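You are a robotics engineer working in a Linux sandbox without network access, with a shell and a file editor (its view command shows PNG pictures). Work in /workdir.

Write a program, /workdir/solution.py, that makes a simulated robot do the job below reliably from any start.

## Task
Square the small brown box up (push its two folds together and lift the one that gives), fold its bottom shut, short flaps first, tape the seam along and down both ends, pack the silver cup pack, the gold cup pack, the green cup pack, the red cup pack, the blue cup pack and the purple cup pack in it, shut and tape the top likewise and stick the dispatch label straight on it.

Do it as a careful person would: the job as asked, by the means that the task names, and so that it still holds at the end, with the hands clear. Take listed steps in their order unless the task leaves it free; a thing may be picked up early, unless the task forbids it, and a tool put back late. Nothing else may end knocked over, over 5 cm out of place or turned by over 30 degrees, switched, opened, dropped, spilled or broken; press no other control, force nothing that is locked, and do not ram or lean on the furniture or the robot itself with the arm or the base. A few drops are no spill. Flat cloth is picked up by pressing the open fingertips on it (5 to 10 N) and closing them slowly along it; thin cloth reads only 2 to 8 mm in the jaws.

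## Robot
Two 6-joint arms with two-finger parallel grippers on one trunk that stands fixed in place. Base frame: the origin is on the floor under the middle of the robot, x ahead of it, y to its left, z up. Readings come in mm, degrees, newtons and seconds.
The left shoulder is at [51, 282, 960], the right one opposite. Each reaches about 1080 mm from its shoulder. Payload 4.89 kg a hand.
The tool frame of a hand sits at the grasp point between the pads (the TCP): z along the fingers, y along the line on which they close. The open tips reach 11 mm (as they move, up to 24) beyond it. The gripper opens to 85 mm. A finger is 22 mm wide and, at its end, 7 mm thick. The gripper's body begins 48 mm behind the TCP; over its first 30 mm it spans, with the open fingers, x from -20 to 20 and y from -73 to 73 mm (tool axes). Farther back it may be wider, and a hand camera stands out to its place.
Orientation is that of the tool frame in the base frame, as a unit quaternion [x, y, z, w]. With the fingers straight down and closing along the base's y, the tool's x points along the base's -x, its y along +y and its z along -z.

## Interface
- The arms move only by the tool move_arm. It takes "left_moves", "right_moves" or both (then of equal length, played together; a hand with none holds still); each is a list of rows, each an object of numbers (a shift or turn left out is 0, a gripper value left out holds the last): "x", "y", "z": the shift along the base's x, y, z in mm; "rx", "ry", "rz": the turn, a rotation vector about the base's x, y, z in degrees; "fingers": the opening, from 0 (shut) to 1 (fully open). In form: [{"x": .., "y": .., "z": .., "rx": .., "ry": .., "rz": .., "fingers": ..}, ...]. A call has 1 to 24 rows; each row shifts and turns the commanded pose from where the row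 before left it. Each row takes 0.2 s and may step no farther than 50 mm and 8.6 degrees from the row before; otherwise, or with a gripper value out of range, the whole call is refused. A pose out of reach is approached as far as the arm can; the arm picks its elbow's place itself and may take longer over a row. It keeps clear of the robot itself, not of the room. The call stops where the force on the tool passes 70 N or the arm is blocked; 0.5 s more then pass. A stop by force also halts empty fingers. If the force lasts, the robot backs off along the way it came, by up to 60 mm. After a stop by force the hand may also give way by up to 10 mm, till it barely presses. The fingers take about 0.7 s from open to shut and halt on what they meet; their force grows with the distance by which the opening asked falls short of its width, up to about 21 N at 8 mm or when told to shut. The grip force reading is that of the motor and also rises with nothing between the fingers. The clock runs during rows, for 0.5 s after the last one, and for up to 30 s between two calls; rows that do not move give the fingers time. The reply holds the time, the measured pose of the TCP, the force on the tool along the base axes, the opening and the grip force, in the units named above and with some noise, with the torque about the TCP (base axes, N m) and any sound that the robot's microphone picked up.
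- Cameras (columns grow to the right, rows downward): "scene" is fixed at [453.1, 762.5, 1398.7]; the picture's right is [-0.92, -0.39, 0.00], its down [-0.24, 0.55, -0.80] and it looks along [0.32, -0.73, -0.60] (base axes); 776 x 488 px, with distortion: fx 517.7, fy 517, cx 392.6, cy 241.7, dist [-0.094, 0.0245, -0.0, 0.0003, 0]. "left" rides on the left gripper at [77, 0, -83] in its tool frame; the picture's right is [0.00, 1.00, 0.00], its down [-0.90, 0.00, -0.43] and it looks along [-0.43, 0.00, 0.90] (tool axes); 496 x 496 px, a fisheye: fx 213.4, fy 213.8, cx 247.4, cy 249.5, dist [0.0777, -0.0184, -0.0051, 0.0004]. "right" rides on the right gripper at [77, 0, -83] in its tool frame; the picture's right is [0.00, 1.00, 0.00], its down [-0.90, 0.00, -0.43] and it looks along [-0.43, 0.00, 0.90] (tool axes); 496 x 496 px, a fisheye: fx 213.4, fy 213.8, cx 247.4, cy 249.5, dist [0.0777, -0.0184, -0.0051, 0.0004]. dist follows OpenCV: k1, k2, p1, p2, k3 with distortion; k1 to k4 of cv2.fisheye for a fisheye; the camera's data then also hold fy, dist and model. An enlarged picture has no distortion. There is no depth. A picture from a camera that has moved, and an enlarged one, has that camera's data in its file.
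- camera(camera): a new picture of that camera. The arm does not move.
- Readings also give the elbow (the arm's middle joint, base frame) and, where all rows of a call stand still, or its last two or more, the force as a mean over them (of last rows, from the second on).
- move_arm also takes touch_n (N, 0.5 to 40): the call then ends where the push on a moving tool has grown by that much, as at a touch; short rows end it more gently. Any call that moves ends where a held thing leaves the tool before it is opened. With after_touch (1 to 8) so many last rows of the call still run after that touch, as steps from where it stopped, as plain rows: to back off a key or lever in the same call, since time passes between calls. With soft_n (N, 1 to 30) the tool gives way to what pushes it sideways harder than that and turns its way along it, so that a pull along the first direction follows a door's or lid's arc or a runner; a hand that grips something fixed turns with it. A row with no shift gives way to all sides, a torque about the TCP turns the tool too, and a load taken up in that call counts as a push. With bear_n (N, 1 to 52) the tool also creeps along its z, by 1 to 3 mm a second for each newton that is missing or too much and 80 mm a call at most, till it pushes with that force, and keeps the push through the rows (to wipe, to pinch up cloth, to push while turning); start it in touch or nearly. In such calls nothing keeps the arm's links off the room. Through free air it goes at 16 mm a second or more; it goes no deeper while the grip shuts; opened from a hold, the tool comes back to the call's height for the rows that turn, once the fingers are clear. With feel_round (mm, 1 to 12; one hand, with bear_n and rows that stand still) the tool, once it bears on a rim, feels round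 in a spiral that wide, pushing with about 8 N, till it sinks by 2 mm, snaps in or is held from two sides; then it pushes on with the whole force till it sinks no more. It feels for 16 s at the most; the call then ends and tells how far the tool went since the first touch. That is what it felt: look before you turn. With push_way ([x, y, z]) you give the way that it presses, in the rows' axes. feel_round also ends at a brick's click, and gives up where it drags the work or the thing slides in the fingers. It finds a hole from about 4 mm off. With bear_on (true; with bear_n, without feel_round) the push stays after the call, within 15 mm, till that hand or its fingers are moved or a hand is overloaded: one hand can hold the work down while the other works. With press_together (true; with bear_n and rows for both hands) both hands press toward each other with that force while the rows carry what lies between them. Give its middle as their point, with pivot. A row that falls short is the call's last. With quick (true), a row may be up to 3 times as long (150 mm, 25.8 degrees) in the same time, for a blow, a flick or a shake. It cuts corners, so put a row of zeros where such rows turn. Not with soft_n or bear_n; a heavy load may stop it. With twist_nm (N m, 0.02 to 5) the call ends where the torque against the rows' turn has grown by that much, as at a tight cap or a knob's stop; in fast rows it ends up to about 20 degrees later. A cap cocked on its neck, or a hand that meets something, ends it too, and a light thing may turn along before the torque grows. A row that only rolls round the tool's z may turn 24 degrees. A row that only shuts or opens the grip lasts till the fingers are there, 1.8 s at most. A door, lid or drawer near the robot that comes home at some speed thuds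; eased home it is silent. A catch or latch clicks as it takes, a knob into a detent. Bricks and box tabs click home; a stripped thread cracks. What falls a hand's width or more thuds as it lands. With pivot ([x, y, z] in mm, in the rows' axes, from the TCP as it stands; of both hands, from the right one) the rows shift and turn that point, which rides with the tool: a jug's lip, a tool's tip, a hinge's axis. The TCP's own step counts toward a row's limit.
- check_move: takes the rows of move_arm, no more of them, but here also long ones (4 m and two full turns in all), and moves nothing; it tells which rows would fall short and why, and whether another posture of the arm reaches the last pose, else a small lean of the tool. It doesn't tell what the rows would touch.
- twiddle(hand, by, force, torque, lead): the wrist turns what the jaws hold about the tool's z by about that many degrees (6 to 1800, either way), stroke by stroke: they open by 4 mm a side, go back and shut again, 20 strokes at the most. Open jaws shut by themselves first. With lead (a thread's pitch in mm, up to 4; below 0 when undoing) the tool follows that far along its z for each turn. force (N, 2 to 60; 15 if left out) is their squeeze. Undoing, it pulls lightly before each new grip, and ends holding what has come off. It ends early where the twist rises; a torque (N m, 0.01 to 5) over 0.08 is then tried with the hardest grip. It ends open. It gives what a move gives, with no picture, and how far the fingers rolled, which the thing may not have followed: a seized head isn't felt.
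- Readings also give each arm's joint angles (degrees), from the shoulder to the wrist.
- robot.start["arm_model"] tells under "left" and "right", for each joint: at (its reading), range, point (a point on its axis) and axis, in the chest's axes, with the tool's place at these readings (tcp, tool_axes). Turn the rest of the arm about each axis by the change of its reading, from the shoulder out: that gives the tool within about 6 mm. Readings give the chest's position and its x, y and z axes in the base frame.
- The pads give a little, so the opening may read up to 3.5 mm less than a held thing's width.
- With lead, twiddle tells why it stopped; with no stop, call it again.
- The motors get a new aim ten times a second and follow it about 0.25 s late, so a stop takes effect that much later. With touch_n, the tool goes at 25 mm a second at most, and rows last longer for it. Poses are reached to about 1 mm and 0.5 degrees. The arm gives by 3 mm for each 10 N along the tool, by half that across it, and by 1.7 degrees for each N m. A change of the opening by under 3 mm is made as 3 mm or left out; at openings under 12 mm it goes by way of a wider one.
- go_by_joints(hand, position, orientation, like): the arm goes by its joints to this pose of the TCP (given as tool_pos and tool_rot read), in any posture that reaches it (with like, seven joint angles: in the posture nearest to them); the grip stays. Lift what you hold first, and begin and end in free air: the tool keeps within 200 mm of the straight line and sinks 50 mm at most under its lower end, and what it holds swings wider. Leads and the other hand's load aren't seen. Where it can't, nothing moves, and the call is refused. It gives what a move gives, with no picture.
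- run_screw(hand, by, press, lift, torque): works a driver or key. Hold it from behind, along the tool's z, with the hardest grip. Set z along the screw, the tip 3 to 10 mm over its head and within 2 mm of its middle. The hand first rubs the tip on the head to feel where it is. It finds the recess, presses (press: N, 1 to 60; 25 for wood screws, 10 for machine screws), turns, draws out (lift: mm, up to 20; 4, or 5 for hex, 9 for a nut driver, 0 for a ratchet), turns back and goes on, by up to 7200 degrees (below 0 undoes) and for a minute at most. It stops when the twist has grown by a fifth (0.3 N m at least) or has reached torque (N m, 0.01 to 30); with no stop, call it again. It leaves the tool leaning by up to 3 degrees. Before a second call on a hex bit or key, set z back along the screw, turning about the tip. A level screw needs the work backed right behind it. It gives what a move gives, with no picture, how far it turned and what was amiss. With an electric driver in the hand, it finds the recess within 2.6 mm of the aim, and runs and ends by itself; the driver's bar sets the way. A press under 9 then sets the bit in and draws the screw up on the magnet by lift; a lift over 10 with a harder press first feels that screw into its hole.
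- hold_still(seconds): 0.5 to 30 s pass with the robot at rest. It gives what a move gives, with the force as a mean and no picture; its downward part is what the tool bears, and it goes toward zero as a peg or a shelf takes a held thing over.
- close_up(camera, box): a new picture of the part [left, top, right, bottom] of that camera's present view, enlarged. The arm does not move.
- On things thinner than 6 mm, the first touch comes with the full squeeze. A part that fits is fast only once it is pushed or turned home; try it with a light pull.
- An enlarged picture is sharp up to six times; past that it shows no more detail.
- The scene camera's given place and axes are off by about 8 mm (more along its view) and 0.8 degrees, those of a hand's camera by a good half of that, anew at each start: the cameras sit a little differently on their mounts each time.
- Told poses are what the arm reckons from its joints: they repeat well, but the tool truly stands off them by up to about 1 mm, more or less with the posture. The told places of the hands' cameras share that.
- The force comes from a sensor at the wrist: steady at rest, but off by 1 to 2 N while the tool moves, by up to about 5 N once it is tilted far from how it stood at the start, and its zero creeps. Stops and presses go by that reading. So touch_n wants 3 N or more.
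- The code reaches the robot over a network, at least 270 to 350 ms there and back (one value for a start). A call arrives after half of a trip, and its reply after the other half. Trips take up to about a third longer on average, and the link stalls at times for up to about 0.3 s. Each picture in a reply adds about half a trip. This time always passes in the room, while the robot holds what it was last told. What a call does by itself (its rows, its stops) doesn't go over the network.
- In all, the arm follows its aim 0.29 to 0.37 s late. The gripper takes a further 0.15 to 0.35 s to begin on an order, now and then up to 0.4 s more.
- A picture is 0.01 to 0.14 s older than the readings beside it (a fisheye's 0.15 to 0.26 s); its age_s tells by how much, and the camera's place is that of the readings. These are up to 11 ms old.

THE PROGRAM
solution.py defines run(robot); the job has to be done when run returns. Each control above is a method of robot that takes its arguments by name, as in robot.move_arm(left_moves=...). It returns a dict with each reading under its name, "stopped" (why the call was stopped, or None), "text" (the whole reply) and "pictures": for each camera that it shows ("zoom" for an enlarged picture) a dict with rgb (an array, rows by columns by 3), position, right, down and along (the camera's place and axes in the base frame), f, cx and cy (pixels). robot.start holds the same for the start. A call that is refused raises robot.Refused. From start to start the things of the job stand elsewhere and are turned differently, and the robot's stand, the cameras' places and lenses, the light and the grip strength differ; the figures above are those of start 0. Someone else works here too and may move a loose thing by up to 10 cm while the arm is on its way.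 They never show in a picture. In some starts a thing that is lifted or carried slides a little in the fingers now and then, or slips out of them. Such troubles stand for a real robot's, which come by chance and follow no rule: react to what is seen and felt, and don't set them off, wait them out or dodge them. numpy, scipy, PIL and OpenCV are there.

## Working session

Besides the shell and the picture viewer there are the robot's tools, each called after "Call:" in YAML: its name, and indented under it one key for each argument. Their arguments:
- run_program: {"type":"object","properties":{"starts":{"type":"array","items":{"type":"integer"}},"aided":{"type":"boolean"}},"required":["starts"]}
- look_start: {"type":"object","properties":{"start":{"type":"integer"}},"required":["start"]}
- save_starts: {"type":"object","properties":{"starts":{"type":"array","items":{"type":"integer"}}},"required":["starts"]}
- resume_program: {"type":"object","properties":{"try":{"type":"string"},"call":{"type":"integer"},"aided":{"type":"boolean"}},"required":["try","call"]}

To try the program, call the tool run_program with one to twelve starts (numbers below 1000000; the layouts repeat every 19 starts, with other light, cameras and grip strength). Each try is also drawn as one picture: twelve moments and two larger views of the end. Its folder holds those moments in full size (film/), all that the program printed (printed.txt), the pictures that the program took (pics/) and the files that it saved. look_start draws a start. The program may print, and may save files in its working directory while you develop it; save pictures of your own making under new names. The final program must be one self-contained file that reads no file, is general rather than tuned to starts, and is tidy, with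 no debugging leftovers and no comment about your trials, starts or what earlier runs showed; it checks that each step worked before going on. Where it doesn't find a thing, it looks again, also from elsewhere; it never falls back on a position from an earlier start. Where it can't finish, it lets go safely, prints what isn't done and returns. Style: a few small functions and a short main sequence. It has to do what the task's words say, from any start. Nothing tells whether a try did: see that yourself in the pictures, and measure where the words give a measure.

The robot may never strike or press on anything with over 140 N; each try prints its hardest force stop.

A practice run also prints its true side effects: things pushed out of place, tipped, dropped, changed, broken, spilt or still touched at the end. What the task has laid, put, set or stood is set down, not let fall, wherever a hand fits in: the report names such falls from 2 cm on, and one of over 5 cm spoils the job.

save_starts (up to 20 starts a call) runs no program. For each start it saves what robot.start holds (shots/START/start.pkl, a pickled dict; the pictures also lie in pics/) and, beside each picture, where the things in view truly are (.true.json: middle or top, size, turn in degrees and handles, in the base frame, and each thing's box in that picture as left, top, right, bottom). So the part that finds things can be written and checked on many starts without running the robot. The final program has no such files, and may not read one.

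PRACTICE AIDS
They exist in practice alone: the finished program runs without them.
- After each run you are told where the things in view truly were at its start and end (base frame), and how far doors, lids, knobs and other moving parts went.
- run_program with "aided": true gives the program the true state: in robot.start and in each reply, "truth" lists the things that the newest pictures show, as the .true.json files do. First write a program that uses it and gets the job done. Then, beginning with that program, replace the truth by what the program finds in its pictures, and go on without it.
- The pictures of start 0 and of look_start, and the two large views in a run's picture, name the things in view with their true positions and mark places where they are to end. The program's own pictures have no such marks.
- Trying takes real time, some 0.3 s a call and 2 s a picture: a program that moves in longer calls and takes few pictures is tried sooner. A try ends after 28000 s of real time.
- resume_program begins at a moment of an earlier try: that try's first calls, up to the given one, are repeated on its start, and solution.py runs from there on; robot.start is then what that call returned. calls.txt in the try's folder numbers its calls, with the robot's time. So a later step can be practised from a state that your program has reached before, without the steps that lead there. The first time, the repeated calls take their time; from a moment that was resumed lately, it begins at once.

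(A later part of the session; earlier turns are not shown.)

```bash
cd /workdir/dev; ls; wc -l a_base.py b_aid.py c_steps.py
```

```text
a_base.py
b_aid.py
c_steps.py
e1.py
e10.py
e11.py
e12.py
e13.py
e14.py
e2.py
e3.py
e4.py
e5.py
e6.py
e7.py
e8.py
e9.py
kin.py
last.sh
lay.py
lib0.py
lib1.py
m1.py
m10.py
m11.py
m12.py
m13.py
m14.py
m2.py
m3.py
m4.py
m5.py
m6.py
m7.py
m8.py
m9.py
mk.sh
mock.py
mont.py
py
scan_gun.py
vis.py
  198 a_base.py
   48 b_aid.py
  379 c_steps.py
  625 total
```

```bash
cd /workdir/dev; cat a_base.py; cat b_aid.py
```

```text
"""Squares up a flat carton, tapes its bottom, packs six cup packs, tapes its top and labels it."""
import cv2
import numpy as np
from scipy.optimize import least_squares
from scipy.spatial.transform import Rotation

# Lengths are in mm, angles in degrees. A pose is (TCP position, tool axes, finger opening).
TABLE = 740.0
HALF_LONG, HALF_WIDE, WALL, FLAP, CARD = 130.0, 90.0, 101.0, 90.0, 3.6
HANDS = ("left", "right")
X, Y, UP = np.eye(3)


class Trouble(Exception):
    """A step did not work."""


def require(condition, what):
    if not condition:
        raise Trouble(what)


# ---------------------------------------------------------------- geometry

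def vec(*values):
    return np.array(values, float)


def unit(v):
    return v / np.linalg.norm(v, axis=-1, keepdims=True)


def sin(angle):
    return np.sin(np.radians(angle))


def cos(angle):
    return np.cos(np.radians(angle))


def wrap(angle, period=360):
    return (angle + period / 2) % period - period / 2


def heading(azimuth):
    return vec(cos(azimuth), sin(azimuth), 0)


def turn(axis, angle):
    return Rotation.from_rotvec(unit(axis) * angle, degrees=True).as_matrix()


def axes(z, x):
    """The frame with this z and with its x as near to the given one as can be."""
    z = unit(z)
    x = unit(x - z * (x @ z))
    return np.column_stack([x, np.cross(z, x), z])


def hand(camera, toward=0, lean=0):
    """Fingers down, the camera at one azimuth, the wrist leaning toward another."""
    return turn(heading(toward + 90), lean) @ axes(-UP, heading(camera))


def facing(point, target, camera, opening=1.0):
    """The pose at the point with the fingers toward the target, which the hand's camera then sees well."""
    return point, axes(target - point, heading(camera)), opening


def finger_reach(opening):
    return 11 + 13 * np.sqrt(1 - opening ** 2)


def tip_at(point, R, opening, edge=0):
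    """The pose with the fingertips at the point, or with their edge at tool x = edge."""
    return point - R @ vec(edge, 0, finger_reach(opening)), R, opening


def tip_on(point, normal, R, opening):
    """The pose whose fingertips just rest on a plane."""
    rise = 11 * abs(R[:, 0] @ normal) + (7 + 42.5 * opening) * abs(R[:, 1] @ normal)
    return tip_at(point + normal * rise, R, opening)


def shifted(pose, by):
    return (pose[0] + by, *pose[1:])


def raised(pose, height):
    return shifted(pose, UP * height)


def withdrawn(pose, distance):
    return shifted(pose, -pose[1][:, 2] * distance)


def opened(pose, opening):
    return pose[0], pose[1], opening


class Place:
    """A level frame: u along its yaw, n to the left of that, z up."""

    def __init__(self, x, y, z, yaw):
        self.origin, self.yaw = vec(x, y, z), yaw
        self.R = turn(UP, yaw)
        self.u, self.n = self.R[:, 0], self.R[:, 1]

    def at(self, u=0, n=0, z=0):
        return self.origin + self.R @ vec(u, n, z)

    def hand(self, camera, toward=0, lean=0):
        return hand(self.yaw + camera, self.yaw + toward, lean)


# ---------------------------------------------------------------- motion

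HOME = {"left": (vec(600, 400, 1100), hand(165), 1.0), "right": (vec(560, -120, 1100), hand(200), 1.0)}


class Arms:
    """Moves the two hands through lists of poses and keeps the latest readings."""

    def __init__(self, robot):
        self.robot, self.reply = robot, robot.start
        self.aim = {h: self.pose(h) for h in HANDS}
        self.lost_hold, self.heard = False, ""

    def read(self, side, name):
        return np.array(self.reply[f"{side}_{name}"], float)

    def pose(self, side):
        return (self.read(side, "tool_pos"), Rotation.from_quat(self.read(side, "tool_rot")).as_matrix(),
                float(np.clip(self.width(side) / 85, 0, 1)))

    def width(self, side):
        return float(self.read(side, "gripper_width"))

    def force(self, side):
        return self.read(side, "contact_force")

    def rest(self, seconds=0.5):
        self.reply = self.robot.hold_still(seconds=seconds)

    def grip(self, opening, *sides):
        self.reply = self.robot.move_arm(**{f"{h}_moves": [{"fingers": float(opening)}] for h in sides})
        self.aim.update({h: opened(self.aim[h], opening) for h in sides})

    def _steps(self, ways, step, swing):
        """Cuts the ways into poses that lie one row apart."""
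        last, steps = {h: self.aim[h] for h in ways}, []
        for i in range(max(map(len, ways.values()))):
            goal = {h: way[min(i, len(way) - 1)] for h, way in ways.items()}
            shift = {h: goal[h][0] - last[h][0] for h in ways}
            spin = {h: Rotation.from_matrix(goal[h][1] @ last[h][1].T).as_rotvec() for h in ways}
            size = max(max(np.linalg.norm(shift[h]) / step, np.degrees(np.linalg.norm(spin[h])) / swing) for h in ways)
            for s in np.linspace(0, 1, max(1, int(np.ceil(size - 1e-6))) + 1)[1:]:
                steps.append({h: (last[h][0] + s * shift[h], Rotation.from_rotvec(s * spin[h]).as_matrix() @ last[h][1],
                                  goal[h][2]) for h in ways})
            last = goal
        return steps

    def _rows(self, side, poses):
        rows = []
        for a, b in zip([self.aim[side]] + poses, poses):
            change = np.r_[b[0] - a[0], Rotation.from_matrix(b[1] @ a[1].T).as_rotvec(degrees=True)]
            rows.append(dict(zip(("x", "y", "z", "rx", "ry", "rz"), map(float, change)), fingers=float(b[2])))
        return rows

    def move(self, step=40, swing=8, touch=None, **ways):
        """Follows the ways (left=[pose, ...], right=[...]). With touch (N), tells whether something was met."""
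        options = {"touch_n": touch} if touch else {}
        steps = self._steps(ways, step, swing)
        while steps:
            batch = steps[:int(np.ceil(len(steps) / np.ceil(len(steps) / 24)))]
            rows = {f"{h}_moves": self._rows(h, [s[h] for s in batch]) for h in ways}
            self.reply = self.robot.move_arm(**rows, **options)
            self.heard += self.reply["text"].partition("heard:")[2].partition("\n")[0]
            why = self.reply["stopped"]
            require("out of reach" not in self.reply["text"], "a pose is out of reach")
            if not why:
                self.aim.update(batch[-1])
                steps = steps[len(batch):]
                continue
            self.aim.update({h: opened(self.pose(h), batch[0][h][2]) for h in ways})
            if "as much as was asked" in why:
                return True
            require("left the tool" in why, why)
            self.lost_hold = True
            done = int(why.split("row")[1].split()[0].strip(":"))
            rest = steps[min(done, len(batch)) - 1:]
            steps = self._steps({h: [s[h] for s in rest] for h in ways}, step * 1.1 if step < 40 else step, swing)
        return False

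    def home(self, *sides):
        """Straight up, then to the waiting places."""
        over = {h: raised(self.aim[h], max(0, 1060 - self.aim[h][0][2])) for h in sides}
        self.move(**{h: [over[h], HOME[h]] for h in sides})


LOG = open('log.txt', 'w')
np.set_printoptions(precision=1, suppress=True)
import json
from PIL import Image
def log(*a):
    LOG.write(' '.join(str(x) for x in a) + '\n'); LOG.flush()
def note(arms, tag, hs=HANDS):
    L = arms.reply
    extra = [l for l in L['text'].split('\n') if l and not l.startswith(('time_s', 'left', 'right', 'chest', 'stop'))]
    log(tag, 't=%.0f' % L['time_s'], *[('| %s e%s F%s w%.1f' % (h[0], arms.pose(h)[0] - arms.aim[h][0], L[h + '_contact_force'], L[h + '_gripper_width'])).replace(', ', ',') for h in hs])
def savepic(p, name):
    Image.fromarray(np.asarray(p['rgb'])).save(name + '.png')
    json.dump({k: (v.tolist() if hasattr(v, 'tolist') else v) for k, v in p.items() if k != 'rgb'}, open(name + '.json', 'w'))
def snap(arms, name, *cams, keys=()):
    T = {}
    for c in cams or ('scene',):
        r = arms.robot.camera(camera=c); savepic(r['pictures'][c], name + '_' + c[0])
        T.update({t['name']: t for t in r.get('truth', []) or []})
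    t = T.get('small brown box inside', {}); u = T.get('small brown box', {})
    log('  ', name, ' '.join('%s=%.1f' % (''.join(w[0] for w in n.split()[3:]), t['now']) for n, t in sorted(T.items()) if 'now' in t), '| in', t.get('top'), t.get('yaw'), '| front', u.get('centre'), u.get('yaw'), u.get('tilt'))
    for n, t in T.items():
        if any(k in n for k in keys): log('    T', n, {k: v for k, v in t.items() if k in ('centre', 'yaw', 'tilt', 'handles', 'size')})
    return T
class Tap:
    """logs stops and sounds of every call"""
    def __init__(s, r): s.r = r; s.start = r.start; s.Refused = r.Refused
    def __getattr__(s, n):
        def f(**k):
            r = getattr(s.r, n)(**k)
            extra = [l[:150] for l in r.get('text', '').split('\n') if l and not l.startswith(('time_s', 'left', 'right', 'chest', 'stop'))] if n not in ('camera', 'close_up') else []
            if r.get('stopped'): extra.append(r['stopped'][:90])
            if extra: log('   !', n, r.get('time_s'), *extra)
            return r
        return f
CAM = vec(77, 0, -83); CAMDIR = unit(vec(-0.43, 0, 0.90))
def eye_pose(eye, target, down, f=1.0):
    al = unit(target - eye); y = unit(np.cross(down, al))
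    R = np.column_stack([y, np.cross(al, y), al]) @ np.column_stack([Y, np.cross(CAMDIR, Y), CAMDIR]).T
    return eye - R @ CAM, R, f
def inspect(arms, work, tag=''):
    arms.move(left=[eye_pose(work.at(-290, 70, 60), work.at(-130, 0, -40), UP)])
    r = arms.robot.close_up(camera='left', box=[150, 150, 350, 350]); savepic(r['pictures']['zoom'], tag + 'near')
    arms.home('left')
    arms.move(left=[eye_pose(work.at(260, 150, 110), work.at(130, 0, -30), UP)])
    r = arms.robot.close_up(camera='left', box=[160, 160, 340, 340]); savepic(r['pictures']['zoom'], tag + 'far')
    arms.home('left')
```

```bash
cd /workdir/dev; cat c_steps.py
```

```text
# ---------------------------------------------------------------- squaring the box

def slide_flat_box(arms, flat, goal):
    """Presses on the flat box with both hands and slides it to the goal."""
    def poses(share, height):
        at = Place(*(flat.origin + share * (goal.origin - flat.origin)), flat.yaw + share * (goal.yaw - flat.yaw))
        return {"left": tip_at(at.at(120, 0, height), at.hand(0), 0.5),
                "right": tip_at(at.at(-120, 0, height), at.hand(180), 0.5)}

    def go(*stops, **how):
        arms.move(**{h: [poses(*s)[h] for s in stops] for h in HANDS}, **how)

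    go((0, 150), (0, 30))
    go((0, 0), step=6)
    go((1, 0), step=8, swing=2)
    go((1, 110), step=20)


def squaring_poses(flat, angle):
    """The left hand backs the left fold, the right one lifts the right fold till the short walls stand at the angle."""
    squeeze = np.interp(angle, [8, 32], [1, 0])
    drift = -110 * np.interp(angle, [30, 120], [0, 1])
    lean = np.interp(angle, [45, 118], [0, 44])
    height = 2 + 22 * sin(lean)
    overhang = max(0, height - CARD) * np.tan(np.radians(max(0, angle - 90)))
    left = flat.at(220 - 9 * squeeze + CARD * sin(angle) + overhang + drift, 0, height)
    right = flat.at(-218 + 8 * squeeze + 180 * (1 - cos(angle)) - CARD * sin(angle) + 8 * min(0, cos(angle)) + drift,
                    0, max(2, 180 * sin(angle) - 4.3))
    return {"left": tip_at(left, flat.hand(0, 0, lean), 0.5, -11),
            "right": tip_at(right, flat.hand(180, 180, np.interp(angle, [70, 118], [0, 15])), 0.5, -11)}


def square_up(arms, flat):
    """Pushes the folds together and lifts the right one, well past square, so that the box stays open."""
    def sweep(angles, step):
        arms.move(step=step, swing=4, **{h: [squaring_poses(flat, a)[h] for a in angles] for h in HANDS})

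    outside = {h: tip_at(flat.at(s * 237, 0, 2), flat.hand(90 - 90 * s), 0.5) for h, s in zip(HANDS, (1, -1))}
    arms.move(**{h: [raised(outside[h], 110), outside[h]] for h in HANDS}, step=25)
    arms.move(left=[shifted(outside["left"], -15 * flat.u)], right=[shifted(outside["right"], 16 * flat.u)], step=2)
    arms.rest()
    note(arms, "squeezed")
    sweep([4, 6, 8, 12, 16, 20, 24, 28, 32], 4)
    sweep([*range(36, 91, 6), 97, 104, 111, 118], 8)
    arms.rest(4)
    note(arms, "over")
    drift = -110 * 88 / 90
    arms.move(step=12, right=[tip_at(flat.at(-218 + 180 * (1 - cos(a)) - CARD * sin(a) + drift, 0, 180 * sin(a) - 4.3),
                                     flat.hand(180), 0.5, -11) for a in range(105, 44, -10)])
    arms.move(left=[shifted(arms.aim["left"], 55 * flat.u + 95 * UP)], right=[shifted(arms.aim["right"], -15 * flat.u + 70 * UP)])


def flap_grips(rim, R, wall_angle=90, out=0):
    """Both hands on the short bottom flaps of a box that lies along y, and is then turned by R about its rim's middle."""
    across = vec(0, -cos(wall_angle), sin(wall_angle))
    grips = {}
    for side, sign, dip in (("left", 1, 28), ("right", -1, 12)):
        tool = axes(X * cos(dip) - across * sin(dip), -across)
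        grips[side] = (rim + R @ (vec(-78, sign * (HALF_LONG + CARD / 2), 0) + 15 * across - out * tool[:, 2]), R @ tool)
    return grips


def stand_up(arms, lying, wall_angle, goal):
    """Takes the lying box by its short bottom flaps, works its corners square and stands it bottom up at the goal."""
    def go(*grips, opening=0.0, **how):
        arms.move(**{h: [(*g[h], opening) for g in grips] for h in HANDS}, **how)

    def on_table(angle, lift=0, out=0):
        rim = vec(-47, -HALF_WIDE * cos(angle), CARD + HALF_WIDE * sin(angle) + lift)
        return flap_grips(lying.origin + R0 @ rim, R0, angle, out)

    def tipped(pitch, angle=90, lift=10):
        rim = start + (vec(*goal.origin[:2], TABLE) - start) * pitch / 90
        rim[2] = TABLE + 93.6 * cos(pitch) + 188 * sin(pitch) + lift
        yaw = np.interp(pitch, [0, 30, 90], [lying.yaw, 90, goal.yaw])
        return flap_grips(rim, turn(UP, yaw - 90) @ turn(Y, pitch), angle)

    R0 = turn(UP, lying.yaw - 90)
    start = lying.origin - 47 * R0[:, 0]
    near = on_table(wall_angle, out=70)
    arms.move(**{h: [(vec(near[h][0][0], near[h][0][1], 970), hand(180), 0.6)] for h in HANDS})
    go(near, opening=0.6)
    go(on_table(wall_angle), opening=0.6, step=15)
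    arms.grip(0, *HANDS)
    note(arms, "flaps gripped")
    go(*[on_table(a, 2) for a in (65, 75, 90)], step=10)
    go(*[tipped(p) for p in (0, 10, 20, 30)], step=20, swing=5)
    go(*[tipped(30, a) for a in (105, 120, 135, 142)], step=10)
    arms.rest(3)
    go(*[tipped(30, a) for a in (135, 120, 105, 90)], step=10)
    go(*[tipped(p) for p in range(40, 91, 10)], step=20, swing=5)
    go(tipped(90, lift=0.5), step=3)
    arms.grip(0.5, *HANDS)
    arms.move(**{h: [(arms.aim[h][0] + 55 * UP, goal.hand(90), 0.5)] for h in HANDS})


def set_by_flaps(arms, box, goal, way):
    """Takes the open box by two upright flaps (the left hand's at the azimuth way) and sets it at the goal."""
    out = (HALF_LONG if way == 0 else HALF_WIDE) + CARD / 2

    def go(*stops, **how):
        def grip(side, share, lift, opening):
            at = Place(*(box.origin + share * (goal.origin - box.origin)), box.yaw + share * (goal.yaw - box.yaw))
            point = at.at(z=75 + lift) + heading(at.yaw + way) * out * (1 if side == "left" else -1)
            return point, at.hand(way + 90), opening
        arms.move(**{h: [grip(h, *s) for s in stops] for h in HANDS}, **how)

    go((0, 50, 0.5))
    go((0, 0, 0.5), step=15)
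    arms.grip(0, *HANDS)
    note(arms, "regripped")
    go(*[(s, 4, 0) for s in np.linspace(0, 1, 7)], step=12, swing=5)
    go((1, 0, 0), step=3)
    arms.grip(0.5, *HANDS)
    go((1, 50, 0.5))


# ---------------------------------------------------------------- folding the flaps

def on_flap(box, way, angle, R, opening, along=0, off=-2, lever=None):
    """Fingertips on the flap of the wall at azimuth way, folded by the angle. The lever shortens as it folds."""
    short = way in (0, 180)
    out = heading(box.yaw + way)
    normal = out * cos(angle) + UP * sin(angle)
    hinge = box.at(z=-4) + out * HALF_LONG + along * box.n if short else box.at(along) + out * HALF_WIDE
    lever = lever or np.interp(angle, [0, 60, 90, 160], [78, 56, 52, 45])
    return tip_on(hinge + lever * (UP * cos(angle) - out * sin(angle)) + normal * (CARD + off), normal, R, opening)


def far_flap(box, angle, off=-2):
    return on_flap(box, 0, angle, box.hand(0, 180, np.interp(angle, [0, 60], [10, 3])), 0.4, off=off)


def near_flap(box, angle, off=-2):
    return on_flap(box, 180, angle, box.hand(180, 180, np.interp(angle, [100, 150], [20, 5])), 0.4, off=off)


def long_flap(box, side, angle, off=-2):
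    if side == "left":
        return on_flap(box, 90, angle, box.hand(90, 90, 30), 0.4, -25, off)
    return on_flap(box, -90, angle, box.hand(-90, -145, 18), 0.3, -20, off)


def fold_short_flaps(arms, box):
    """Folds both far into the empty box, so that they spring back to level."""
    def sweep(angles, step):
        arms.move(left=[far_flap(box, a) for a in angles], right=[near_flap(box, a) for a in angles], step=step)

    outside = {"left": far_flap(box, 0, 15), "right": near_flap(box, 0, 15)}
    arms.move(**{h: [raised(outside[h], 45), outside[h]] for h in HANDS})
    sweep([*range(0, 151, 15), 160], 8)
    arms.rest(5)
    sweep([145, 130, 110, 90, 70], 15)
    arms.move(**{h: [raised(arms.aim[h], 95)] for h in HANDS})


def fold_long_flaps(arms, box):
    arms.move(**{h: [raised(long_flap(box, h, 0, 20), 30), long_flap(box, h, 0, 20)] for h in HANDS})
    arms.move(**{h: [long_flap(box, h, a) for a in range(0, 91, 15)] + [long_flap(box, h, 90, -11)] for h in HANDS}, step=7)
    arms.rest()
    note(arms, "long flaps down")
    arms.move(**{h: [raised(long_flap(box, h, 90), 90)] for h in HANDS}, step=15)


def shut_over_goods(arms, box):
    """The goods keep the near short flap from being folded far, so the right hand holds it till a long flap covers it."""
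    def near(angle, off=-2):
        R = box.hand(180, 180, np.interp(angle, [0, 100], [20, 50]))
        return on_flap(box, 180, angle, R, 0.0, np.interp(angle, [0, 90], [0, -40]), off,
                       np.interp(angle, [0, 60, 100], [78, 52, 34]))

    outside = {"left": far_flap(box, 0, 15), "right": near(0, 15)}
    arms.move(**{h: [raised(outside[h], 45), outside[h]] for h in HANDS})
    angles = range(0, 106, 15)
    arms.move(left=[far_flap(box, a) for a in angles], right=[near(a) for a in angles], step=8)
    arms.move(right=[near(105, -8)], step=3)
    arms.rest()
    note(arms, "near held")
    snap(arms, "t0", "scene", "left")
    arms.move(left=[far_flap(box, a) for a in (120, 135, 150, 160)], step=8)
    arms.rest(5)
    note(arms, "far over")
    arms.move(left=[far_flap(box, a) for a in (145, 130, 110, 90, 70)], step=15)
    arms.move(left=[raised(arms.aim["left"], 95), raised(long_flap(box, "left", 0, 20), 50), long_flap(box, "left", 0, 20)])
    snap(arms, "t1", "scene", "left")
    arms.move(left=[long_flap(box, "left", a) for a in range(0, 91, 15)] + [long_flap(box, "left", 90, -9)], step=7)
    arms.rest()
    note(arms, "left long down")
    snap(arms, "t2", "scene", "left")
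    arms.move(right=[withdrawn(arms.aim["right"], 40), withdrawn(arms.aim["right"], 130)], step=20)
    arms.move(right=[raised(long_flap(box, "right", 0, 40), 40), long_flap(box, "right", 0, 20)])
    snap(arms, "t3", "scene", "right")
    arms.move(right=[long_flap(box, "right", a) for a in range(0, 91, 15)] + [long_flap(box, "right", 90, -9)], step=7)
    arms.rest(2)
    note(arms, "both long down")
    arms.move(**{h: [raised(long_flap(box, h, 90), 90)] for h in HANDS}, step=15)


def hold_seam(arms, box):
    """One finger of the right hand on each long flap."""
    def over(height):
        return tip_at(box.at(30, 0, CARD + height), box.hand(-135, -135, 35), 1.0, 11)

    arms.move(right=[over(100), over(62)])
    arms.move(right=[over(6)], step=8)
    arms.move(right=[over(-10)], step=3)
    arms.rest()
    note(arms, "seam held")


# ---------------------------------------------------------------- taping

ROLLER = vec(237, -34, 0)
GRASP = (vec(50, 0, 3), axes(vec(cos(60), 0, -sin(60)), -X))


def gun_hand(origin, G, held=GRASP, opening=0.0):
    """The hand's pose for the gun with its handle's middle at origin and with axes G."""
    return origin + G @ held[0], G @ held[1], opening


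def roller_at(box, held, u, z, slope, n=0):
    """The hand's pose for the gun upright over the seam, its handle rising by slope from the way it goes."""
    G = axes(box.n, -(box.u * cos(slope) + UP * sin(slope)))
    return gun_hand(box.at(u, n, z) - G @ ROLLER, G, held)


def gun_lifted(gun, held, pitch):
    G = gun.R @ turn(Y, pitch) @ turn(X, -0.6 * pitch)
    return gun_hand(gun.at(z=15 + 270 * sin(pitch)), G, held)


def take_gun(arms, gun):
    grasp = gun_hand(gun.origin, gun.R, opening=1.0)
    arms.move(left=[raised(grasp, 110), raised(grasp, 30)])
    arms.move(left=[grasp], step=10)
    arms.grip(0, "left")
    arms.move(left=[raised(opened(grasp, 0), 15)], step=4)
    arms.move(left=[gun_lifted(gun, GRASP, p) for p in (15, 30, 45)], step=25, swing=5)
    note(arms, "gun up")
    return GRASP


def feel(arms, side, free, guess, force, give):
    """From a free pose toward the guess and on till the hand pushes with the force; tells how much farther that was."""
    way = unit(guess[0] - free[0])
    arms.move(**{side: [free]}, step=6, swing=4)
    arms.rest()
    zero, farther = arms.force(side), -3.0
    for _ in range(8):
        arms.move(**{side: [shifted(guess, farther * way)]}, step=4)
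        arms.rest()
        push = (zero - arms.force(side)) @ way
        log("   feel", round(farther, 1), round(push, 1))
        if abs(push - force) < 1:
            return farther
        farther += np.clip(give * (force - push), -4, 4)
    raise Trouble("the box is not where it was seen")


def tape_seam(arms, box, held):
    """Rolls the tape up the near end, along the seam and down the far end."""
    def at(*stop):
        return roller_at(box, held, *stop)

    def roll(*stops, step=6):
        arms.move(left=[at(*s) for s in stops], step=step, swing=4 if step < 20 else 5)
        arms.rest()
        note(arms, "roll %s" % (np.round(stops[-1], 1),), ["left"])

    roll((-20, 40, 90, 230), (-100, 40, 100, 90), (-170, 30, 110), (-170, -55, 110), step=25)
    near = feel(arms, "left", at(-158, -55, 110), at(-137, -55, 110), 7.5, 1.4)
    roll((near - 137, -4, 110), (near - 143, 10, 110), (near - 140, 18, 110), step=4)
    top = 9 - feel(arms, "left", at(-122, 21, 108), at(-122, 9, 108), 7.5, 0.7)
    roll((-100, top, 105))
    beside = tip_at(box.at(-10, -58, CARD), box.hand(-125, -125, 35), 0.0, 11)
    arms.move(right=[raised(arms.aim["right"], 35), raised(beside, 25)], step=12)
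    arms.move(right=[raised(beside, -9)], step=4)
    roll((0, top, 80), (120, top, 42), step=12)
    roll((131, top, 38), (142, top, 36), (150, 2, 35), step=4)
    far = 135 - feel(arms, "left", at(151, -14, 35), at(135, -14, 35), 7.5, 1.3)
    roll((far, -58, 35))
    arms.heard = ""
    for harder in (0, 2, 4):
        roll((far - harder, -58, 35), (far + 1 - harder, -58, 50), step=3)
        if "snap" in arms.heard:
            break
    require("snap" in arms.heard, "the tape is not cut")
    roll((175, -55, 50), (185, 40, 70), step=12)
    roll((150, 45, 85, 100), (20, 0, 85, 260), step=25)


def put_gun_back(arms, gun, held):
    arms.move(left=[gun_lifted(gun, held, p) for p in (45, 30, 15, 0)], step=25, swing=5)
    arms.move(left=[gun_hand(gun.at(z=-1), gun.R, held)], step=3)
    arms.rest()
    note(arms, "gun down")
    arms.grip(1, "left")
    arms.move(left=[withdrawn(arms.aim["left"], 110)])


# ---------------------------------------------------------------- turning the box over

def quarter_turn(arms, box, goal, heights, offset):
    """Clamps the long walls between the hands and rolls the box away by a quarter turn.

    box and goal are the middle of its walls; heights tell how far it reaches below that before and after."""
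    def clamp(share, gap=-5, lift=0):
        roll = 90 * share
        at = Place(*(box.origin + share * (goal.origin - box.origin))[:2],
                   TABLE + heights[0] * cos(roll) + heights[1] * sin(roll) + lift, box.yaw + share * (goal.yaw - box.yaw))
        R = at.R @ turn(Y, roll)
        poses = {}
        for side, sign in zip(HANDS, (1, -1)):
            out = sign * at.n
            tool = axes(R @ vec(cos(28), 0, -sin(28)) * cos(28) - out * sin(28), out)
            poses[side] = tip_on(at.origin + R @ offset + out * (HALF_WIDE + CARD + gap), out, tool, 0.5)
        return poses

    def go(*stops, **how):
        arms.move(**{h: [s[h] for s in stops] for h in HANDS}, **how)

    start = clamp(0, 25)
    above = {h: (start[h][0] + vec(0, 0, 1000 - start[h][0][2]), clamp(0.5)[h][1], 0.5) for h in HANDS}
    go(above, start)
    go(clamp(0), step=5)
    arms.rest()
    note(arms, "clamped")
    go(clamp(0, lift=10), step=5)
    go(*[clamp(s, lift=10) for s in np.linspace(0, 1, 10)[1:]], step=20, swing=5)
    arms.rest()
    note(arms, "rolled")
    go(clamp(1, lift=-1), step=3)
    arms.rest()
    note(arms, "down")
    go(clamp(1, 25, -1), step=8)


def turn_over(arms, box, goal):
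    """From standing on its top flaps to standing on its taped bottom."""
    on_end = Place(*(box.origin + goal.origin) / 2, 0)
    quarter_turn(arms, box, on_end, (WALL / 2 + FLAP + 1, HALF_LONG + CARD), vec(-10, 0, 20))
    snap(arms, "end", "scene")
    quarter_turn(arms, on_end, goal, (HALF_LONG + CARD, WALL / 2 + CARD), vec(-35, 0, 5))
    arms.move(**{h: [(arms.aim[h][0] + 170 * UP, goal.hand(way, way, 28), 0.5)] for h, way in zip(HANDS, (90, -90))})


# ---------------------------------------------------------------- packing

CUP_WIDE, CUP_HIGH = 52.0, 68.0
FLOOR = -WALL + 4 + 0.4
# Places (u, n, azimuth of the camera) that leave the far third of the box free for its short flap.
SLOTS = ((-91, 0, 0), (-24, 0, 0), (-56, 51, -90), (11, 51, -90), (-56, -51, 90), (11, -51, 90))


def pack_cup(arms, cup, camera, box, slot):
    """Takes the cup pack by its upper part and sets it down in the slot."""
    u, n, way = slot
    grasp = vec(*cup, TABLE + CUP_HIGH - 14), hand(camera, camera, 10), 0.9
    arms.move(right=[raised(grasp, 110), raised(grasp, 45)])
    arms.move(right=[grasp], step=12)
    hold = (CUP_WIDE - 4) / 85
    arms.grip(hold, "right")
    note(arms, "cup", ["right"])
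    place = box.at(u, n, FLOOR + CUP_HIGH - 14), box.hand(way, way, 10), hold
    clear = box.origin[2] + FLAP + CUP_HIGH
    arms.move(right=[raised(opened(grasp, hold), 30)], step=12)
    over = [(vec(*pose[0][:2], clear), pose[1], hold) for pose in (grasp, place)]
    between = ((over[0][0] + over[1][0]) / 2, hand(camera + (wrap(box.yaw + way - 215) - wrap(camera - 215)) / 2), hold)
    arms.move(right=[over[0], between, over[1]], step=35)
    arms.move(right=[raised(place, 8)], step=20)
    arms.move(right=[raised(place, -1)], step=3)
    arms.rest()
    note(arms, "set", ["right"])
    arms.grip((CUP_WIDE + 7) / 85, "right")
    arms.move(right=[raised(arms.aim["right"], 50), (vec(*place[0][:2], clear - 25), place[1], arms.aim["right"][2])], step=25)
    arms.move(right=[opened(between, 0.9)])
```

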